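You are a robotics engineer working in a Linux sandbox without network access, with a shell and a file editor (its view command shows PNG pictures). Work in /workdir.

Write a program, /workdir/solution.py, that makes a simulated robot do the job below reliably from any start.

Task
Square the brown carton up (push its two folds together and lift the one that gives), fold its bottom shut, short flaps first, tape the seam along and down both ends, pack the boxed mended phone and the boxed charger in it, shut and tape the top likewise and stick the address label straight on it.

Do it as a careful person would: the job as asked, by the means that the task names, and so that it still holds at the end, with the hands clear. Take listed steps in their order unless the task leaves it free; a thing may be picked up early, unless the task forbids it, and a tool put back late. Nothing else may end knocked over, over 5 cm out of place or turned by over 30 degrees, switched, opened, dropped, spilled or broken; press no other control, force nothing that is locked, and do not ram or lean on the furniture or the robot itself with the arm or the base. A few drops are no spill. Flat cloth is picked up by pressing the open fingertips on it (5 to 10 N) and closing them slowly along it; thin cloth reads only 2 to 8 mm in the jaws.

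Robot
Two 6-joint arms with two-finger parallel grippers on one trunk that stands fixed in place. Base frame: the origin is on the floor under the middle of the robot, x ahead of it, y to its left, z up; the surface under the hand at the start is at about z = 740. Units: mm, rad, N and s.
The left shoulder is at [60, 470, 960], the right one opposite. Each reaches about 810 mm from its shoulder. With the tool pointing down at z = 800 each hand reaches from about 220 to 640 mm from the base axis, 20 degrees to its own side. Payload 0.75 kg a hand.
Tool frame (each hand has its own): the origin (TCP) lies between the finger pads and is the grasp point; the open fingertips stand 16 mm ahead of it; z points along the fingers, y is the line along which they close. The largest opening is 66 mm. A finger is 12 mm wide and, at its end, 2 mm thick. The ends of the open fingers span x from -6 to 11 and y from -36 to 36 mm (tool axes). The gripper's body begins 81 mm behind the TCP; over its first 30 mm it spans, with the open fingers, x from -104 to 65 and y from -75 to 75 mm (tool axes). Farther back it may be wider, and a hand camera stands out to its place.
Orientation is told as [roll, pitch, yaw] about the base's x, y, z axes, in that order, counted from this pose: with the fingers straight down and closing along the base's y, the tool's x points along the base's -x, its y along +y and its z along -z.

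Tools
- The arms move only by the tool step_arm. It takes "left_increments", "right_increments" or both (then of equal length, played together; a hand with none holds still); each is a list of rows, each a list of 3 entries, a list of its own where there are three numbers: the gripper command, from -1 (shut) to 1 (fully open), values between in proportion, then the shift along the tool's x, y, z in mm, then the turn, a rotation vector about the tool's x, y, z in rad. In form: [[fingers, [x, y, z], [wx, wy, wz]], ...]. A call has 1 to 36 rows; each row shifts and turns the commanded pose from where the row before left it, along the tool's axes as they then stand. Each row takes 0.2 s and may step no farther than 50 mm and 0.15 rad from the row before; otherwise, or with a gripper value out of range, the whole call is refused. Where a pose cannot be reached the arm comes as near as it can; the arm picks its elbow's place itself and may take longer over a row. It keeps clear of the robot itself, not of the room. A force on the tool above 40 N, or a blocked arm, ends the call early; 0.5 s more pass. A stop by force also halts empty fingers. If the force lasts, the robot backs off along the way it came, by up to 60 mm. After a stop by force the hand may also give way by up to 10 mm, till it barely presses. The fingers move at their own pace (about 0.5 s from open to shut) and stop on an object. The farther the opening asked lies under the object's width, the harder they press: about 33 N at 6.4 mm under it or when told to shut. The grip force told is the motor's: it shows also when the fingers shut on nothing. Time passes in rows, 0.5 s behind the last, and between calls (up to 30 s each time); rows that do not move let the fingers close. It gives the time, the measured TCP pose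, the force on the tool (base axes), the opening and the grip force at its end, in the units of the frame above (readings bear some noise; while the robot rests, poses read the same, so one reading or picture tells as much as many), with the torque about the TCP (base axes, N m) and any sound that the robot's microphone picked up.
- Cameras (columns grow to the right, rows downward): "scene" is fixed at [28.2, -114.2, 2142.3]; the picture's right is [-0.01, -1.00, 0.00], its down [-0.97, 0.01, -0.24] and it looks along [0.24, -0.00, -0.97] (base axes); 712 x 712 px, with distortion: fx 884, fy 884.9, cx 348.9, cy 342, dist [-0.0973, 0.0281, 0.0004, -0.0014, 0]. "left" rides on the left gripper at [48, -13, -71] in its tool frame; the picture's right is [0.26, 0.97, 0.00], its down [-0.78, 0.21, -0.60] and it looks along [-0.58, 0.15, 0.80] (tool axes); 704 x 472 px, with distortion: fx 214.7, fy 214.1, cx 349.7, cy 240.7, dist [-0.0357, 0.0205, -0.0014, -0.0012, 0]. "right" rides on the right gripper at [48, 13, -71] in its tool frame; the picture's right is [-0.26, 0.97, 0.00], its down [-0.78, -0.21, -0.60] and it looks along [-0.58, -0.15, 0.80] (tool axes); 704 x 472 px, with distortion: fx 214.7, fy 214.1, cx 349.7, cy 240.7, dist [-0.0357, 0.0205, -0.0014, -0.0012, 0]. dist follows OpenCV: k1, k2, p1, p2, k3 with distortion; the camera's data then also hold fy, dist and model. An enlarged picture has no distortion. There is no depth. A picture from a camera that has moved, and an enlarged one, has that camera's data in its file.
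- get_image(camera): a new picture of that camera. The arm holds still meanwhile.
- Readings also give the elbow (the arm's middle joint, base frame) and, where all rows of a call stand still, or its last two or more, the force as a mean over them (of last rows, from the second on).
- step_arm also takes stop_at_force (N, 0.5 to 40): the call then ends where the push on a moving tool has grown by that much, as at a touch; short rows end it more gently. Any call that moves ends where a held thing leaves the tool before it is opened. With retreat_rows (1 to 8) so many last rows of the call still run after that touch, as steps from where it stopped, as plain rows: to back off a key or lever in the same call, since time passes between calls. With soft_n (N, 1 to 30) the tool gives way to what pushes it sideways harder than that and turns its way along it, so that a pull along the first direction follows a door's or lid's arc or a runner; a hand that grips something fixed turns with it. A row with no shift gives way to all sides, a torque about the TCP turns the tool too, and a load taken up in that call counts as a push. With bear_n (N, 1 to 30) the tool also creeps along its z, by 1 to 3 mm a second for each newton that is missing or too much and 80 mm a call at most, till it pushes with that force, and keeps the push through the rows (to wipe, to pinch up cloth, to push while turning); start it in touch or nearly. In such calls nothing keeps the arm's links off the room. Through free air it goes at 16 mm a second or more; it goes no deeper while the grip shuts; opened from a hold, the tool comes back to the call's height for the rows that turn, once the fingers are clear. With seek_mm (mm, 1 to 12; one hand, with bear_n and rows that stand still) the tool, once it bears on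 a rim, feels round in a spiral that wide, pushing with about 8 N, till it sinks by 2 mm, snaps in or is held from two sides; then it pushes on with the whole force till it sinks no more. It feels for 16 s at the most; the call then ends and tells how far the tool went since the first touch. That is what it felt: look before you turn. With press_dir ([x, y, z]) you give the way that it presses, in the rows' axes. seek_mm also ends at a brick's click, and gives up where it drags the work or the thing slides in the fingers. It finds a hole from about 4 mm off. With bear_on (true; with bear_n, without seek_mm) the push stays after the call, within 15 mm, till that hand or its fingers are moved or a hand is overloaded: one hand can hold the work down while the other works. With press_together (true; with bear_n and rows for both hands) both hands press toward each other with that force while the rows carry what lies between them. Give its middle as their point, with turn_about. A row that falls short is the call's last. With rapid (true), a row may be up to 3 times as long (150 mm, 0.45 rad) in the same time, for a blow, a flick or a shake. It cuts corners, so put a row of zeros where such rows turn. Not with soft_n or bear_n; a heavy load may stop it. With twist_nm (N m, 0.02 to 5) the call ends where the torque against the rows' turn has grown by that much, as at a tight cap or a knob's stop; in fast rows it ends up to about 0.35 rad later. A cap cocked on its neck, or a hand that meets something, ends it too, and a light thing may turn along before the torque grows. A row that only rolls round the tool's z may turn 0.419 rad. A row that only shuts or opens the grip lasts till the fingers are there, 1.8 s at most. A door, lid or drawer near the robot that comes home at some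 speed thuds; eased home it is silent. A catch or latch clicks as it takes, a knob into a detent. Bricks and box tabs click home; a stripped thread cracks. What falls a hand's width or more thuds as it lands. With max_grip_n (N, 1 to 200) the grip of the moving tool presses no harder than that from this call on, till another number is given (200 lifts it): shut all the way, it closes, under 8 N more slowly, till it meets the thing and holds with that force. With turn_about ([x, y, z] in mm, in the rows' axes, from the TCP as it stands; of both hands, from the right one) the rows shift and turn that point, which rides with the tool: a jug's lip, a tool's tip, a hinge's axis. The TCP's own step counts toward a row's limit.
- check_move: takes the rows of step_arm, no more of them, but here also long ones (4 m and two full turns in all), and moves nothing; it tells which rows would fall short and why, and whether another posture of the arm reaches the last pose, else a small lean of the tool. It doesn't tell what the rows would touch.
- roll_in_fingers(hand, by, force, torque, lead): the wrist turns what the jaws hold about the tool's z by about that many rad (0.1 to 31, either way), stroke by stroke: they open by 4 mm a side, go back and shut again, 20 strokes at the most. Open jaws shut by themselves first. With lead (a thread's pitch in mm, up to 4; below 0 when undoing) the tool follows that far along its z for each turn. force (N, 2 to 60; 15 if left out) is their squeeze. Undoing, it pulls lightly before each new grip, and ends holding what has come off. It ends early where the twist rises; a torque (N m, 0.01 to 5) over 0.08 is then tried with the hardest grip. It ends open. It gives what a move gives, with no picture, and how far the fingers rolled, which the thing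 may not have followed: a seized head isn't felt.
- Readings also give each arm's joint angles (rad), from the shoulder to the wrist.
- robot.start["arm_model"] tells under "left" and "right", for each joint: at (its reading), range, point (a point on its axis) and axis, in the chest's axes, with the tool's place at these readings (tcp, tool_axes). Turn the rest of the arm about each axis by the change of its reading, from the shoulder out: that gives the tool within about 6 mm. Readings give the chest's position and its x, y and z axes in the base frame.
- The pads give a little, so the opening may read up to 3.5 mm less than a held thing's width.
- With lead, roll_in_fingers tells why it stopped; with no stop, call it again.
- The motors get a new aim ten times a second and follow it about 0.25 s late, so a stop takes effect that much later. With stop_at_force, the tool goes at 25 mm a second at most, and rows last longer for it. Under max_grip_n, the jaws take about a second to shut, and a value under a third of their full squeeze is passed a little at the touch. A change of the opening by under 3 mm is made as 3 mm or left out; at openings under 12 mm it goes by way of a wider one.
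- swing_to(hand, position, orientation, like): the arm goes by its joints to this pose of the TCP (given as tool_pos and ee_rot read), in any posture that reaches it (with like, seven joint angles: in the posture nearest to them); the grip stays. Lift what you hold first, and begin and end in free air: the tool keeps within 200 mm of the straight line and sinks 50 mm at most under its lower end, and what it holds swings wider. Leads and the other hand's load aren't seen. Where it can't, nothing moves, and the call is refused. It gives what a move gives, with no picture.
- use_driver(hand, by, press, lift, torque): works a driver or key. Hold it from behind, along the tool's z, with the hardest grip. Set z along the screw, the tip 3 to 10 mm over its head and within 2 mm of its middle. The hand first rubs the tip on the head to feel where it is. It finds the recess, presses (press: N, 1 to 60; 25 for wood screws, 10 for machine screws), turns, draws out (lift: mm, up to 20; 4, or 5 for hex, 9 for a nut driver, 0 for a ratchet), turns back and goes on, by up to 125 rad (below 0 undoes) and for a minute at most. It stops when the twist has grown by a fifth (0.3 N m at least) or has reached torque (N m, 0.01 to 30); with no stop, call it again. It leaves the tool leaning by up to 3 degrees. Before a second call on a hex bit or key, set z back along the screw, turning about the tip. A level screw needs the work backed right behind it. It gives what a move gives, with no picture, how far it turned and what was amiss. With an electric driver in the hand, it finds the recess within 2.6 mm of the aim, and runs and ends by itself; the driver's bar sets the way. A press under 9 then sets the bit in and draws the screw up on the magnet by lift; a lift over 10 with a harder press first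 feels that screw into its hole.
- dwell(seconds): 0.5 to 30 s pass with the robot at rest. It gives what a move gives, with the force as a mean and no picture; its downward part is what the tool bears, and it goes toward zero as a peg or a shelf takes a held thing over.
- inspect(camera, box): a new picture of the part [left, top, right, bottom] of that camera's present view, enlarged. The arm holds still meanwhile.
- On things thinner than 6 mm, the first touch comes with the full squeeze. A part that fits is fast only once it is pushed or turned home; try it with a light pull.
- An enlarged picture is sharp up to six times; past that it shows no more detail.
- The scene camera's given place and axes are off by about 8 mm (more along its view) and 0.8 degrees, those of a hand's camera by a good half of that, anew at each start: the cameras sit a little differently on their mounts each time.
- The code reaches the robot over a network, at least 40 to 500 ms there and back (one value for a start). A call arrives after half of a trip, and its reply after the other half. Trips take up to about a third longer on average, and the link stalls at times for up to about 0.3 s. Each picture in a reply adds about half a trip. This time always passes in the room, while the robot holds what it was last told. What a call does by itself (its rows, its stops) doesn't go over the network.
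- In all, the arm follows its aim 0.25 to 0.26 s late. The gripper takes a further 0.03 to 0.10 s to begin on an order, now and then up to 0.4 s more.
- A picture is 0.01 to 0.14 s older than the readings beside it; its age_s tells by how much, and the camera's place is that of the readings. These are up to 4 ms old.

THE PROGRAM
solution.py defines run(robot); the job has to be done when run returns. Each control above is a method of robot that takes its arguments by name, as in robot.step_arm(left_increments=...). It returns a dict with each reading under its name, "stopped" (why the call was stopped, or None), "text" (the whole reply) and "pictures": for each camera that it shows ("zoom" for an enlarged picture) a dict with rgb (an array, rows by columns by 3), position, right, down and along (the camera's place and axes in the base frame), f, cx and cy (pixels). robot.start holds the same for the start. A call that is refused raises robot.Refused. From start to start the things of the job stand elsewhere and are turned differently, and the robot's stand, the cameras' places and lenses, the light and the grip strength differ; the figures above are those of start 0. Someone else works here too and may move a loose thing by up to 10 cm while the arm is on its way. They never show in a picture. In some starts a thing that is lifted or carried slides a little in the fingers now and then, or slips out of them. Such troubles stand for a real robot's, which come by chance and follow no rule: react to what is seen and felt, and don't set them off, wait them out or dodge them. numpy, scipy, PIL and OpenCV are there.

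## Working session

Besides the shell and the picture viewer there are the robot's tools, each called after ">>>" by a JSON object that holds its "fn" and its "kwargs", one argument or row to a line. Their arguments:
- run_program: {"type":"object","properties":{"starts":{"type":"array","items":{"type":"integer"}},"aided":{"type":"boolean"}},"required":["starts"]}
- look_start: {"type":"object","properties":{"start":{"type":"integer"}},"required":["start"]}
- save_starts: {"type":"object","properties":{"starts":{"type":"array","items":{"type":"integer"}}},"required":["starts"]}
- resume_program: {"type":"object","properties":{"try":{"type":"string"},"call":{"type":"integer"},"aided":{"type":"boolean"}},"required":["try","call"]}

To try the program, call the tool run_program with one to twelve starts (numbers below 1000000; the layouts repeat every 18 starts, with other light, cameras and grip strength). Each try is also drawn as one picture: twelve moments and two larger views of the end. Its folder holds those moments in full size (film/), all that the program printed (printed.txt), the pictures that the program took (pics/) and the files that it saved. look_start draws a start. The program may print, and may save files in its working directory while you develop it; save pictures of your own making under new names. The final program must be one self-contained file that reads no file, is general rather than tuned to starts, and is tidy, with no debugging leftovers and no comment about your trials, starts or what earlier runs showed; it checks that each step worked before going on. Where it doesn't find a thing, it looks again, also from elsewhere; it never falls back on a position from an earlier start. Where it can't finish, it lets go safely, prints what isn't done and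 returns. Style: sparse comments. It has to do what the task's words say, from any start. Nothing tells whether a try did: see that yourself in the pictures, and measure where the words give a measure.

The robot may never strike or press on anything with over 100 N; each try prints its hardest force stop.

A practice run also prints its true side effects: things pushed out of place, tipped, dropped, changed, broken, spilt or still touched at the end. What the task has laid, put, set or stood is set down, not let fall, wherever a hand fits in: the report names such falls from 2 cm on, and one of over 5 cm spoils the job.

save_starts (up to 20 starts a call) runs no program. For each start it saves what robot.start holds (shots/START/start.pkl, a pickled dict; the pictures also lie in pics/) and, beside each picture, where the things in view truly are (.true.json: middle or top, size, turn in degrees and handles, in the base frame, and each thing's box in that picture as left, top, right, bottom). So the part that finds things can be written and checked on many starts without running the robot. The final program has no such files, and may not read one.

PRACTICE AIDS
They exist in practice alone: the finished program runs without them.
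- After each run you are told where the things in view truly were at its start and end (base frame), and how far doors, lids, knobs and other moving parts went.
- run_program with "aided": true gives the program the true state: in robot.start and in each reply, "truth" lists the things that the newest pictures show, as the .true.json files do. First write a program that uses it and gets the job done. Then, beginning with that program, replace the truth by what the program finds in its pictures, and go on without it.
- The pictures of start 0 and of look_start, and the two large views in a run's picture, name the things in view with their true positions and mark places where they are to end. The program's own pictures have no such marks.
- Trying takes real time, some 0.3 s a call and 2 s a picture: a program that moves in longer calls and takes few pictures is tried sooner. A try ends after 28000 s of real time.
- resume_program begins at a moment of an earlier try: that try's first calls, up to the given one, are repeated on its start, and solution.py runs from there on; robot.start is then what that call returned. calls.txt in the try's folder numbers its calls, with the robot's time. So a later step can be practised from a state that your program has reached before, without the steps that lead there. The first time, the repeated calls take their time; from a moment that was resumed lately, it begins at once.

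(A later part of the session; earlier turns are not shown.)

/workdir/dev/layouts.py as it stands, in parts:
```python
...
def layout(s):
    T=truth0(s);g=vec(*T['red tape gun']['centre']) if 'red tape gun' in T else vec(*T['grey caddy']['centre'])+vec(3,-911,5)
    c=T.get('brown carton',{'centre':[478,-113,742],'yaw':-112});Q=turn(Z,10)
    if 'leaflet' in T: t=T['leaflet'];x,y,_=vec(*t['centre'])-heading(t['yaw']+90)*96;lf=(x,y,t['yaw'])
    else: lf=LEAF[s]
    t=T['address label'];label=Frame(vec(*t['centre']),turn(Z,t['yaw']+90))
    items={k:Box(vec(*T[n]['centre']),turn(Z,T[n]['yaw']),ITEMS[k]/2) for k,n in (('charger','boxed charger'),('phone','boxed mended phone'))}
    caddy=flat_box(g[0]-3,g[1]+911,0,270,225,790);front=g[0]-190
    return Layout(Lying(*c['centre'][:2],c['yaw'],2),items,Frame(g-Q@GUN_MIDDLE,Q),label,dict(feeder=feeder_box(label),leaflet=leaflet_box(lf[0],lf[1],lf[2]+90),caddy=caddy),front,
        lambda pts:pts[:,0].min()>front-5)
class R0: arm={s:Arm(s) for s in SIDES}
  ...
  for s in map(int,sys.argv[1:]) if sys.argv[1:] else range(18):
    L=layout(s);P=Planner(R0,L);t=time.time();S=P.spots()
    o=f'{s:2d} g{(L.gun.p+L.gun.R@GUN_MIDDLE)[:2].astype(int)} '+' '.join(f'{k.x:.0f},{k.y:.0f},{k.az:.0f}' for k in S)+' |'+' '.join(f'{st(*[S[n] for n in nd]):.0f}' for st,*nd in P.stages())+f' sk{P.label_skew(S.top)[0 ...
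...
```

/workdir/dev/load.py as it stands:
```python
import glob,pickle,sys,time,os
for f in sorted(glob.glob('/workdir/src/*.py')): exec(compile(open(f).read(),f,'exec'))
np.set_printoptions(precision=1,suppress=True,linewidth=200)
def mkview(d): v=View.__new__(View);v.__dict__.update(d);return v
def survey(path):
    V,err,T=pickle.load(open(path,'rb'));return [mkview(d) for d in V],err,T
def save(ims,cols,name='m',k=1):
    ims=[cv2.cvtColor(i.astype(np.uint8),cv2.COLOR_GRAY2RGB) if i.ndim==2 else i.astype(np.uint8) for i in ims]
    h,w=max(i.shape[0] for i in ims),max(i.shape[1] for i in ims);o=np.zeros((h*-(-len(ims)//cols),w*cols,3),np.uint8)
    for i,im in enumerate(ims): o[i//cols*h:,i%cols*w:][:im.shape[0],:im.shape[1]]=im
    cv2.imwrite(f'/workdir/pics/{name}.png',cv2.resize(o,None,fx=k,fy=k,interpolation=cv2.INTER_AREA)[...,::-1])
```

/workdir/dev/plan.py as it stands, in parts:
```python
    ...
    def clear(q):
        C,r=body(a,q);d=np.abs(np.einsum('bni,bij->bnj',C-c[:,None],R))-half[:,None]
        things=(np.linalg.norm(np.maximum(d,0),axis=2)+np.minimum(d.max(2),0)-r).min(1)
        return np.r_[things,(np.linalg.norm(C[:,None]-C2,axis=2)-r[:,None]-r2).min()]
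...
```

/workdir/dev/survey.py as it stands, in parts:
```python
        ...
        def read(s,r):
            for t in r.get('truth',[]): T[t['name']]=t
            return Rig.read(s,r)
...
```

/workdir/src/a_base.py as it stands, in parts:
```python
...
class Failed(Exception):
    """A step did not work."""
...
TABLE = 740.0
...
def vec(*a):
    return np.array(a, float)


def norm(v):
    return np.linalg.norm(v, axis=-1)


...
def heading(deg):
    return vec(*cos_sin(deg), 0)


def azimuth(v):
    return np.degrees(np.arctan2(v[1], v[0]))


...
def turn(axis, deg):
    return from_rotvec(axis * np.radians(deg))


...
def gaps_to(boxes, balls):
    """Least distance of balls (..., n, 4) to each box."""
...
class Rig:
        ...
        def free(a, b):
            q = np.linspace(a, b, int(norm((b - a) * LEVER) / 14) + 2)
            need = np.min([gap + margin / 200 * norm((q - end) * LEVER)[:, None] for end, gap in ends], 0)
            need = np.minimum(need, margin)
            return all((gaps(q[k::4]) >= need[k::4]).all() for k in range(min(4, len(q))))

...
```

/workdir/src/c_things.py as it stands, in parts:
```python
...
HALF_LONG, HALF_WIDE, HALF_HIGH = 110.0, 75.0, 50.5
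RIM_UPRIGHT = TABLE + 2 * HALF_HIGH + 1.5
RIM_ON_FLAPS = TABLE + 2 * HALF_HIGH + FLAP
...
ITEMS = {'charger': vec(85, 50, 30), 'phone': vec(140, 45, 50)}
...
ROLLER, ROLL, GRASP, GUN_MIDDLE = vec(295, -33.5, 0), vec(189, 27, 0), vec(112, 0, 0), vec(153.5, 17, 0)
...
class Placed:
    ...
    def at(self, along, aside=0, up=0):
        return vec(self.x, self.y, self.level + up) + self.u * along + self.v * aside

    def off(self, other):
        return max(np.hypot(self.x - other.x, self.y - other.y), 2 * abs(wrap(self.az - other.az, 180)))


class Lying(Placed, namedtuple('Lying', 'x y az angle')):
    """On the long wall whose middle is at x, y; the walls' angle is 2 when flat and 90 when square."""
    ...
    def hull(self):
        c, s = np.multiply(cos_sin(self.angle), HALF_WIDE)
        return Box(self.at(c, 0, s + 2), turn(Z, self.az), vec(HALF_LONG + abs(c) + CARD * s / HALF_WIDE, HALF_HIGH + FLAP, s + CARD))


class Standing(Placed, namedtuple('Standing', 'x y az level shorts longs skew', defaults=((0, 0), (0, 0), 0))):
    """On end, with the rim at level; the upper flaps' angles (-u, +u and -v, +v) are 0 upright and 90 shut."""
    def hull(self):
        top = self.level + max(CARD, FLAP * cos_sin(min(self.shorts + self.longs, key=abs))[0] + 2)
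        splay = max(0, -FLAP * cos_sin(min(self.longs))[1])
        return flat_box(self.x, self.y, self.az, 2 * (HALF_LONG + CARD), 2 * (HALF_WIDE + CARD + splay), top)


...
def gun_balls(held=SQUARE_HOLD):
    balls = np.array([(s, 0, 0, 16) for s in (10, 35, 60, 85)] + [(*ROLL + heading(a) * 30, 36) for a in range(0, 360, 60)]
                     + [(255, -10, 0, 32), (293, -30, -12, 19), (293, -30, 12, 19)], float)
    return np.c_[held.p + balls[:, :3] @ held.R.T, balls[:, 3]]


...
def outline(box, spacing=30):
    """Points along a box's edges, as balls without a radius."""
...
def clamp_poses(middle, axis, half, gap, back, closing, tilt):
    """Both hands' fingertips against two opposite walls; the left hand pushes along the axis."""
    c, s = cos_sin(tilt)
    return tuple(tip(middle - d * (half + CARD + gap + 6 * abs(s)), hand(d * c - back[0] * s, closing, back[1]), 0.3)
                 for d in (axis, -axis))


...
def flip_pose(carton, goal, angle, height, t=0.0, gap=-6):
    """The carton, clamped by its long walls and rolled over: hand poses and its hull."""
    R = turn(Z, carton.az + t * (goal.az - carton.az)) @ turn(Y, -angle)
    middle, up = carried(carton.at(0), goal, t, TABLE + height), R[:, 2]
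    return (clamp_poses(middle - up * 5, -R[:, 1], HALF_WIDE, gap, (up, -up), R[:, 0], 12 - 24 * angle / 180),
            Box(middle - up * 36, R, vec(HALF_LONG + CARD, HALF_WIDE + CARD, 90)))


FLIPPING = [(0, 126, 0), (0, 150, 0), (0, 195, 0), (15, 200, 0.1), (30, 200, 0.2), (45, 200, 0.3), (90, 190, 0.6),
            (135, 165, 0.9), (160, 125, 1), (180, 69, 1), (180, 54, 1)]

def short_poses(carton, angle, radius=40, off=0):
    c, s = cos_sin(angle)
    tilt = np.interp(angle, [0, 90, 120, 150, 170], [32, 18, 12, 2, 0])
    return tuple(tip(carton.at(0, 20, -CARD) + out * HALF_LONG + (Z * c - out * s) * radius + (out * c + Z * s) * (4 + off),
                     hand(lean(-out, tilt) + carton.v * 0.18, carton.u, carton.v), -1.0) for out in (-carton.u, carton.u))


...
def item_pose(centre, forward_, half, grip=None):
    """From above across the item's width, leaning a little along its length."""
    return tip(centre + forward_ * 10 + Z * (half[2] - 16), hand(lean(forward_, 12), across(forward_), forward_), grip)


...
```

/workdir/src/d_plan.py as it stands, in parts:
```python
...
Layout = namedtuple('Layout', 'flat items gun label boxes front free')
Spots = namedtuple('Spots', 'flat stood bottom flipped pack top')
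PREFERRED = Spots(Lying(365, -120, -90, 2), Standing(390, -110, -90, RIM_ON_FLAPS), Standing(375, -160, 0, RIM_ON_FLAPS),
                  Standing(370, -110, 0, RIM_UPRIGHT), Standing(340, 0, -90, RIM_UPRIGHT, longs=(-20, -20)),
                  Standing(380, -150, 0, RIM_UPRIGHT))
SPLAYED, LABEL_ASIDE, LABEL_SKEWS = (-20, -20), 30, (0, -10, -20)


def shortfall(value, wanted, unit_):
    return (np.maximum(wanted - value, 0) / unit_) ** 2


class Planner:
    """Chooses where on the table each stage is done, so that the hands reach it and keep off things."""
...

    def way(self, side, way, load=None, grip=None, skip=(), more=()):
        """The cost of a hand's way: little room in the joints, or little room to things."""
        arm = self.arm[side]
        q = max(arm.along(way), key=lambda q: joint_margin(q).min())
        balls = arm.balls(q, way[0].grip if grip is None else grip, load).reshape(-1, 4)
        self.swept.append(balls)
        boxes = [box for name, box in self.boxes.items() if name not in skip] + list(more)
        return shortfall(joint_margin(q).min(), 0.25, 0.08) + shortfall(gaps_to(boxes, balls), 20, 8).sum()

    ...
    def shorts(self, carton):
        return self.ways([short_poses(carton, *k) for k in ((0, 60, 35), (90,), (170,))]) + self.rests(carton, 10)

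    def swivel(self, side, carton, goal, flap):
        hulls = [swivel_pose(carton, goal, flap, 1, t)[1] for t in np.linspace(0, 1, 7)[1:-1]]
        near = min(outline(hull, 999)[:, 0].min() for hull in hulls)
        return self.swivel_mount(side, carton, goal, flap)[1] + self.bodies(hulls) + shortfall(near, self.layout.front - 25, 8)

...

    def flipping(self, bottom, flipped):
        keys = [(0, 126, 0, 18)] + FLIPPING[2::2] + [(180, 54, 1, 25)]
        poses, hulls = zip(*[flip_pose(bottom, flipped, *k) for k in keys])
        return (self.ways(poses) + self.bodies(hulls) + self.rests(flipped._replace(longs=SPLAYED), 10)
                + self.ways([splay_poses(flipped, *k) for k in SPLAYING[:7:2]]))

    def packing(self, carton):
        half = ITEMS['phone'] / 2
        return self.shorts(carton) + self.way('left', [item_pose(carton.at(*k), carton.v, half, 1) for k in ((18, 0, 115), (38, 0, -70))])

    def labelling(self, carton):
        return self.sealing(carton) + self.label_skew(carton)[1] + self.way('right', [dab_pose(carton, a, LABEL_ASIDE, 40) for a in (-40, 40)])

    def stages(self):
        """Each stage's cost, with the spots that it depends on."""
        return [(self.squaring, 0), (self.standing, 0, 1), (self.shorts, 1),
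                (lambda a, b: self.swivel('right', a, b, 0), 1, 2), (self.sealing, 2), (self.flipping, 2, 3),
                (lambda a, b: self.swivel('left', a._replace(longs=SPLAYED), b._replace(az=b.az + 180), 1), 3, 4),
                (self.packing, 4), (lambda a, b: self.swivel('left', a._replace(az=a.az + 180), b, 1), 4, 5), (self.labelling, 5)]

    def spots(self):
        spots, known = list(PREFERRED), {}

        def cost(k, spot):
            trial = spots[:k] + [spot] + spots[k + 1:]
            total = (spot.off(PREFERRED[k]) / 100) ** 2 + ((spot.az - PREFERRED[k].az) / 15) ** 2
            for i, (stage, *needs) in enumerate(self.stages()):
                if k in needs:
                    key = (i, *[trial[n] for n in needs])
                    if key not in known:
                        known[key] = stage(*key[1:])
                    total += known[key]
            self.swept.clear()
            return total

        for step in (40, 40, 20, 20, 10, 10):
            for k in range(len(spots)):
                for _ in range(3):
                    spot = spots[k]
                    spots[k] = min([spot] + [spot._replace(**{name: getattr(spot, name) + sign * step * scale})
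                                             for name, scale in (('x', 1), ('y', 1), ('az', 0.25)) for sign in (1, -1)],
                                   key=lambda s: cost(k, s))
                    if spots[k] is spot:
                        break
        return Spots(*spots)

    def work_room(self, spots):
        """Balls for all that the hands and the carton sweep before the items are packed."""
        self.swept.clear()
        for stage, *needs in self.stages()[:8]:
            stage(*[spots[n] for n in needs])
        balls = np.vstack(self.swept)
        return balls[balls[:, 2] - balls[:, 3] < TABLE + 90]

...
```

```bash
cd /workdir && python3 - <<'EOF'
import re
p='src/c_things.py';s=open(p).read()
s=s.replace("""    balls = np.array([(s, 0, 0, 16) for s in (10, 35, 60, 85)] + [(*ROLL + heading(a) * 30, 36) for a in range(0, 360, 60)]
                     + [(255, -10, 0, 32), (293, -30, -12, 19), (293, -30, 12, 19)], float)
""","""    roll = [(*ROLL + heading(a) * 36 + Z * z, 21) for a in range(0, 360, 45) for z in (-13, 13)]
    head = [(s, t, z, 18) for s, t in ((262, -8), (293, -30)) for z in (-14, 14)]
    balls = np.array([(s, 0, 0, 16) for s in (10, 35, 60, 85)] + roll + head, float)
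""")
s=s.replace("""def short_poses(""","""def shift_poses(carton, gap=-6, height=0):
    return clamp_poses(carton.at(0, 0, height - 20), -carton.v, HALF_WIDE, gap, (Z, -Z), carton.u, 22)


def short_poses(""")
open(p,'w').write(s)
p='src/d_plan.py';s=open(p).read()
s=s.replace("'flat stood bottom flipped pack top'","'flat stood bottom taped flipped pack top'")
s=s.replace("""PREFERRED = Spots(Lying(365, -120, -90, 2), Standing(390, -110, -90, RIM_ON_FLAPS), Standing(375, -160, 0, RIM_ON_FLAPS),
                  Standing(370, -110, 0, RIM_UPRIGHT), Standing(340, 0, -90, RIM_UPRIGHT, longs=(-20, -20)),
                  Standing(380, -150, 0, RIM_UPRIGHT))
SPLAYED, LABEL_ASIDE, LABEL_SKEWS = (-20, -20), 30, (0, -10, -20)
""","""SPLAYED, SHUT, LABEL_ASIDE, LABEL_SKEWS = (-20, -20), (90, 90), 30, (0, -10, -20)
PREFERRED = Spots(Lying(365, -120, -90, 2), Standing(380, -110, -90, RIM_ON_FLAPS), Standing(375, -150, 0, RIM_ON_FLAPS),
                  Standing(375, -150, 0, RIM_ON_FLAPS, SHUT, SHUT), Standing(380, -110, 0, RIM_UPRIGHT),
                  Standing(340, 0, -90, RIM_UPRIGHT, longs=SPLAYED), Standing(385, -150, 0, RIM_UPRIGHT))
""")
s=s.replace("""    def flipping(self, bottom, flipped):
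        keys = [(0, 126, 0, 18)] + FLIPPING[2::2] + [(180, 54, 1, 25)]
        poses, hulls = zip(*[flip_pose(bottom, flipped, *k) for k in keys])
""","""    def flipping(self, taped, flipped):
        keys = [(0, 126, 0, 18)] + FLIPPING[2::2] + [(180, 54, 1, 20)]
        poses, hulls = zip(*[flip_pose(taped, flipped, *k) for k in keys])
""")
a=s.index("    def packing(");b=s.index("    def labelling(")
s=s[:a]+"""    def packing(self, carton):
        way = [item_pose(carton.at(*k), carton.v, ITEMS['phone'] / 2, 1) for k in ((18, 0, 115), (38, 0, -70))]
        return (self.shorts(carton) + self.way('left', way, skip=ITEMS)
                + sum(self.grasp(name, self.boxes[name], carton.hull())[1] for name in ITEMS if name in self.boxes))

"""+s[b:]
a=s.index("    def stages(")
s=s[:a]+'''    def stages(self):
        """Each stage's cost, with the spots that it depends on."""
        return [(self.squaring, 0), (self.standing, 0, 1), (self.shorts, 1), (lambda a, b: self.swivel('right', a, b, 0), 1, 2),
                (self.sealing, 2), (lambda a, b: a.off(b) / 20, 2, 3), (self.flipping, 3, 4),
                (lambda a, b: self.swivel('left', a._replace(longs=SPLAYED), b._replace(az=b.az + 180), 1), 4, 5),
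                (self.packing, 5), (lambda a, b: self.swivel('left', a._replace(az=a.az + 180), b, 1), 5, 6), (self.labelling, 6)]

    def improve(self, spots, steps, span):
        spots, known = list(spots), {}

        def cost(k, spot):
            trial = spots[:k] + [spot] + spots[k + 1:]
            total = (spot.off(PREFERRED[k]) / 100) ** 2 + ((spot.az - PREFERRED[k].az) / 15) ** 2
            for i, (stage, *needs) in enumerate(self.stages()):
                if k in needs:
                    key = (i, *[trial[n] for n in needs])
                    if key not in known:
                        known[key] = stage(*key[1:])
                    total += known[key]
            self.swept.clear()
            return total

        for step, k in product(steps, range(len(spots))):
            spot, offsets = spots[k], np.arange(-span, span + 1) * step
            spot = min([spot._replace(x=spot.x + dx, y=spot.y + dy) for dx in (0, step, -step) for dy in offsets], key=lambda s: cost(k, s))
            spots[k] = min([spot._replace(az=spot.az + d) for d in (0, 2.5, -2.5)], key=lambda s: cost(k, s))
        return Spots(*spots)

    def grasp(self, name, item, *obstacles):
        """The better way round to take an item, and its cost."""
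        costs = [self.way('left', [item_pose(item.centre + Z * h, d, item.half, 1) for h in (80, 0)], skip=[name], more=obstacles, room=10)
                 + 0.5 * (1 - d @ heading(-20)) for d in (item.R[:, 0], -item.R[:, 0])]
        return item.R[:, 0] * (1 - 2 * np.argmin(costs)), min(costs)

    def parking(self, name, room, carton):
        """Where an item is out of the work's way; where it lies, if that will do."""
        item = self.layout.items[name]
        if gaps_to([item], room)[0] > 12 and self.grasp(name, item, carton.hull())[1] < 3:
            return item
        best = np.inf, None
        places = [item._replace(centre=vec(x, y, item.centre[2]), R=turn(Z, az))
                  for x, y, az in product(range(210, 560, 15), range(60, 480, 15), (0, -30, -60, -90, 30, 60))]
        for place in sorted(places, key=lambda place: norm(place.centre - item.centre)):
            cost = norm(place.centre - item.centre) / 100
            if cost > best[0]:
                break
            rim = np.vstack([outline(place._replace(half=half), 15) for half in (place.half + 5, vec(25, 50, 5))])
            if self.layout.free(rim):
                cost += shortfall(gaps_to(self.boxes.values(), rim), 15, 6).sum()
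                if cost < best[0]:
                    cost += shortfall(gaps_to([place], room)[0], 20, 12)
                if cost < best[0]:
                    best = min(best, (cost + self.grasp(name, place, carton.hull())[1], place), key=lambda k: k[0])
        if best[1] is None:
            raise Failed(f'no room to set the {name} aside')
        return best[1]

    def arrange(self):
        """The carton's spots, and the items' places meanwhile."""
        spots = self.improve(self.improve(PREFERRED, (40, 40), 4), (20, 20, 10), 1)
        for stage, *needs in self.stages()[:9]:
            stage(*[spots[n] for n in needs])
        room = np.vstack(self.swept)
        room = room[room[:, 2] - room[:, 3] < TABLE + 80]
        for name in ('phone', 'charger'):
            self.boxes[name] = self.parking(name, room, spots.pack)
        spots = self.improve(spots, (10, 10, 10), 1)
        return spots, {name: self.boxes.pop(name) for name in ITEMS}
'''
s=s.replace("def way(self, side, way, load=None, grip=None, skip=(), more=()):","def way(self, side, way, load=None, skip=(), more=(), room=20):")
s=s.replace("arm.balls(q, way[0].grip if grip is None else grip, load)","arm.balls(q, way[0].grip, load)").replace("shortfall(gaps_to(boxes, balls), 20, 8).sum()","shortfall(gaps_to(boxes, balls), room, 8).sum()")
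open(p,'w').write(s)
p='dev/layouts.py';s=open(p).read();a=s.index("    L=layout(s);P=")
s=s[:a]+'''    L=layout(s);P=Planner(R0,L);t=time.time();S,items=P.arrange();P.boxes.update(items)
    o=f'{s:2d} g{(L.gun.p+L.gun.R@GUN_MIDDLE)[:2].astype(int)} '+' '.join(f'{k.x:.0f},{k.y:.0f},{k.az:.0f}' for k in S)+' |'+' '.join(f'{st(*[S[n] for n in nd]):.0f}' for st,*nd in P.stages())
    for k in items:
        if items[k] is not L.items[k]: o+=f' {k[0]}{items[k].centre[:2].astype(int)}{azimuth(items[k].R[:,0]):.0f}'
    print(o,f'{time.time()-t:.0f}s')
'''
s=s.replace("lambda pts:pts[:,0].min()>front-5","lambda pts:pts[:,0].min()>front-5 and gaps_to([caddy],pts)[0]>0").replace(",caddy=caddy)",")")
open(p,'w').write(s)
EOF
python3 dev/layouts.py
```

```text
 0 g[ 394 -471] 365,-70,-92 380,-110,-90 375,-140,0 375,-110,-2 400,-50,2 340,0,-90 405,-150,-2 |0 0 0 0 1 2 0 0 0 0 4 c[450 210]-30 p[285 240]30 5s
 1 g[ 444 -521] 365,-120,-90 380,-110,-90 375,-150,0 375,-150,0 410,-110,0 360,10,-88 405,-140,-2 |0 0 0 0 0 0 0 0 0 0 25 c[375 210]-30 6s
 2 g[ 394 -371] 355,30,-90 380,-110,-90 375,-140,0 365,-10,0 390,40,-2 340,0,-90 405,-150,-2 |27 0 0 0 1 7 0 0 0 0 3 c[420 330]0 p[285 345]0 5s
 3 g[ 494 -421] 385,-50,-90 420,-90,-90 415,-150,-5 405,-70,0 430,-20,-2 440,50,-98 415,-150,-2 |7 0 0 0 5 4 0 0 1 1 9 p[375 285]60 5s
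 4 g[ 444 -471] 355,-80,-92 360,-110,-88 375,-140,0 365,-130,0 400,-80,12 350,0,-85 405,-160,-2 |0 0 0 0 1 1 4 0 3 1 14 c[315 195]60 p[345 270]-30 7s
 5 g[ 394 -471] 365,-70,-95 370,-110,-90 375,-140,0 375,-110,0 370,-70,2 330,0,-88 395,-160,-2 |0 0 0 0 1 2 2 0 0 0 2 c[405 225]-30 p[285 255]30 6s
 6 g[ 394 -571] 355,-140,-90 350,-110,-90 375,-150,0 375,-150,0 390,-150,12 300,-20,-85 385,-150,5 |0 0 0 0 0 0 1 3 5 6 6 c[420 165]0 p[555 195]0 7s
 7 g[ 444 -521] 365,-120,-90 380,-110,-90 375,-150,0 375,-150,0 400,-120,0 360,0,-90 395,-160,-2 |0 0 0 0 0 0 1 1 1 1 2 c[450 195]-30 p[315 225]-60 5s
 8 g[ 394 -571] 345,-120,-90 370,-110,-90 375,-150,0 375,-150,0 380,-130,8 310,-10,-82 395,-160,-2 |0 0 0 0 0 0 0 0 4 0 2 c[420 165]0 p[555 180]0 9s
 9 g[ 444 -471] 365,-80,-92 380,-110,-90 375,-140,0 375,-120,-2 410,-60,-2 370,10,-90 395,-160,-2 |0 0 0 0 1 1 0 0 0 0 2 c[465 210]-30 p[330 255]30 6s
10 g[ 344 -521] 355,-100,-88 330,-110,-90 375,-150,0 375,-150,0 360,-110,8 320,-20,-90 365,-140,2 |1 0 0 0 0 0 3 4 2 2 35 c[390 180]-30 p[270 210]30 7s
11 g[ 394 -521] 365,-120,-92 380,-110,-90 375,-150,0 375,-150,0 390,-100,2 320,-10,-88 405,-150,-2 |0 0 0 0 0 0 0 0 1 0 3 p[285 210]30 5s
12 g[ 444 -571] 365,-120,-90 380,-110,-90 375,-150,0 375,-150,0 410,-120,2 340,-10,-90 415,-140,-5 |0 0 0 0 0 0 0 3 3 3 19 c[525  75]-30 p[540 165]0 8s
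13 g[ 344 -371] 345,40,-88 380,-110,-90 375,-140,0 365,-20,-2 370,-10,0 340,0,-90 395,-160,-2 |27 0 0 0 1 6 7 0 0 0 23 c[405 345]0 p[270 345]0 6s
14 g[ 344 -421] 335,-20,-88 410,-100,-90 375,-140,0 345,-70,-5 350,-20,5 350,-10,-100 395,-160,-2 |4 2 0 0 1 4 6 1 0 0 25 c[270 255]30 p[390 285]-60 6s
15 g[ 494 -521] 395,-120,-90 420,-90,-90 415,-150,-5 415,-150,-5 430,-110,15 400,20,-92 415,-160,0 |0 0 0 0 5 0 0 12 3 14 6 c[360 210]-30 p[465 210]-30 8s
16 g[ 344 -421] 325,-20,-88 450,-60,-95 375,-140,0 345,-80,-2 380,-90,5 340,0,-90 395,-160,-2 |3 1 0 0 1 3 14 0 0 0 11 c[525 360]-30 p[270 285]0 7s
17 g[ 394 -521] 365,-120,-92 360,-110,-90 375,-150,0 375,-150,0 390,-100,2 340,0,-90 395,-160,-2 |0 0 0 0 0 0 0 0 0 0 2 c[420 195]-30 p[285 210]30 6s
```

```bash
cd /workdir; ls; ls src dev; wc -l src/*.py
```

```text
__pycache__
b.sh
dev
mont.py
pics
runs
shots
solution.py
src
start0
dev:
cal.py
design.py
e1.py
e10.py
e11.py
e12.py
e13.py
e14.py
e15.py
e16.py
e17.py
e18.py
e19.py
e2.py
e3.py
e4.py
e5.py
e6.py
e7.py
e8.py
e9.py
fake.py
fit1.py
fit2.py
fit3.py
fit4.py
fit5.py
geo.py
geo2.py
h.py
known.py
lay.py
layouts.py
lib0.py
lib1.py
load.py
off.py
plan.py
s1.py
s2.py
s3.py
s4.py
s5.py
s6.py
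s7.py
s8.py
survey.py
t_cal.py
t_cal2.py

src:
a_base.py
b_cal.py
c_things.py
d_plan.py
  471 src/a_base.py
  165 src/b_cal.py
  232 src/c_things.py
  175 src/d_plan.py
 1043 total
```

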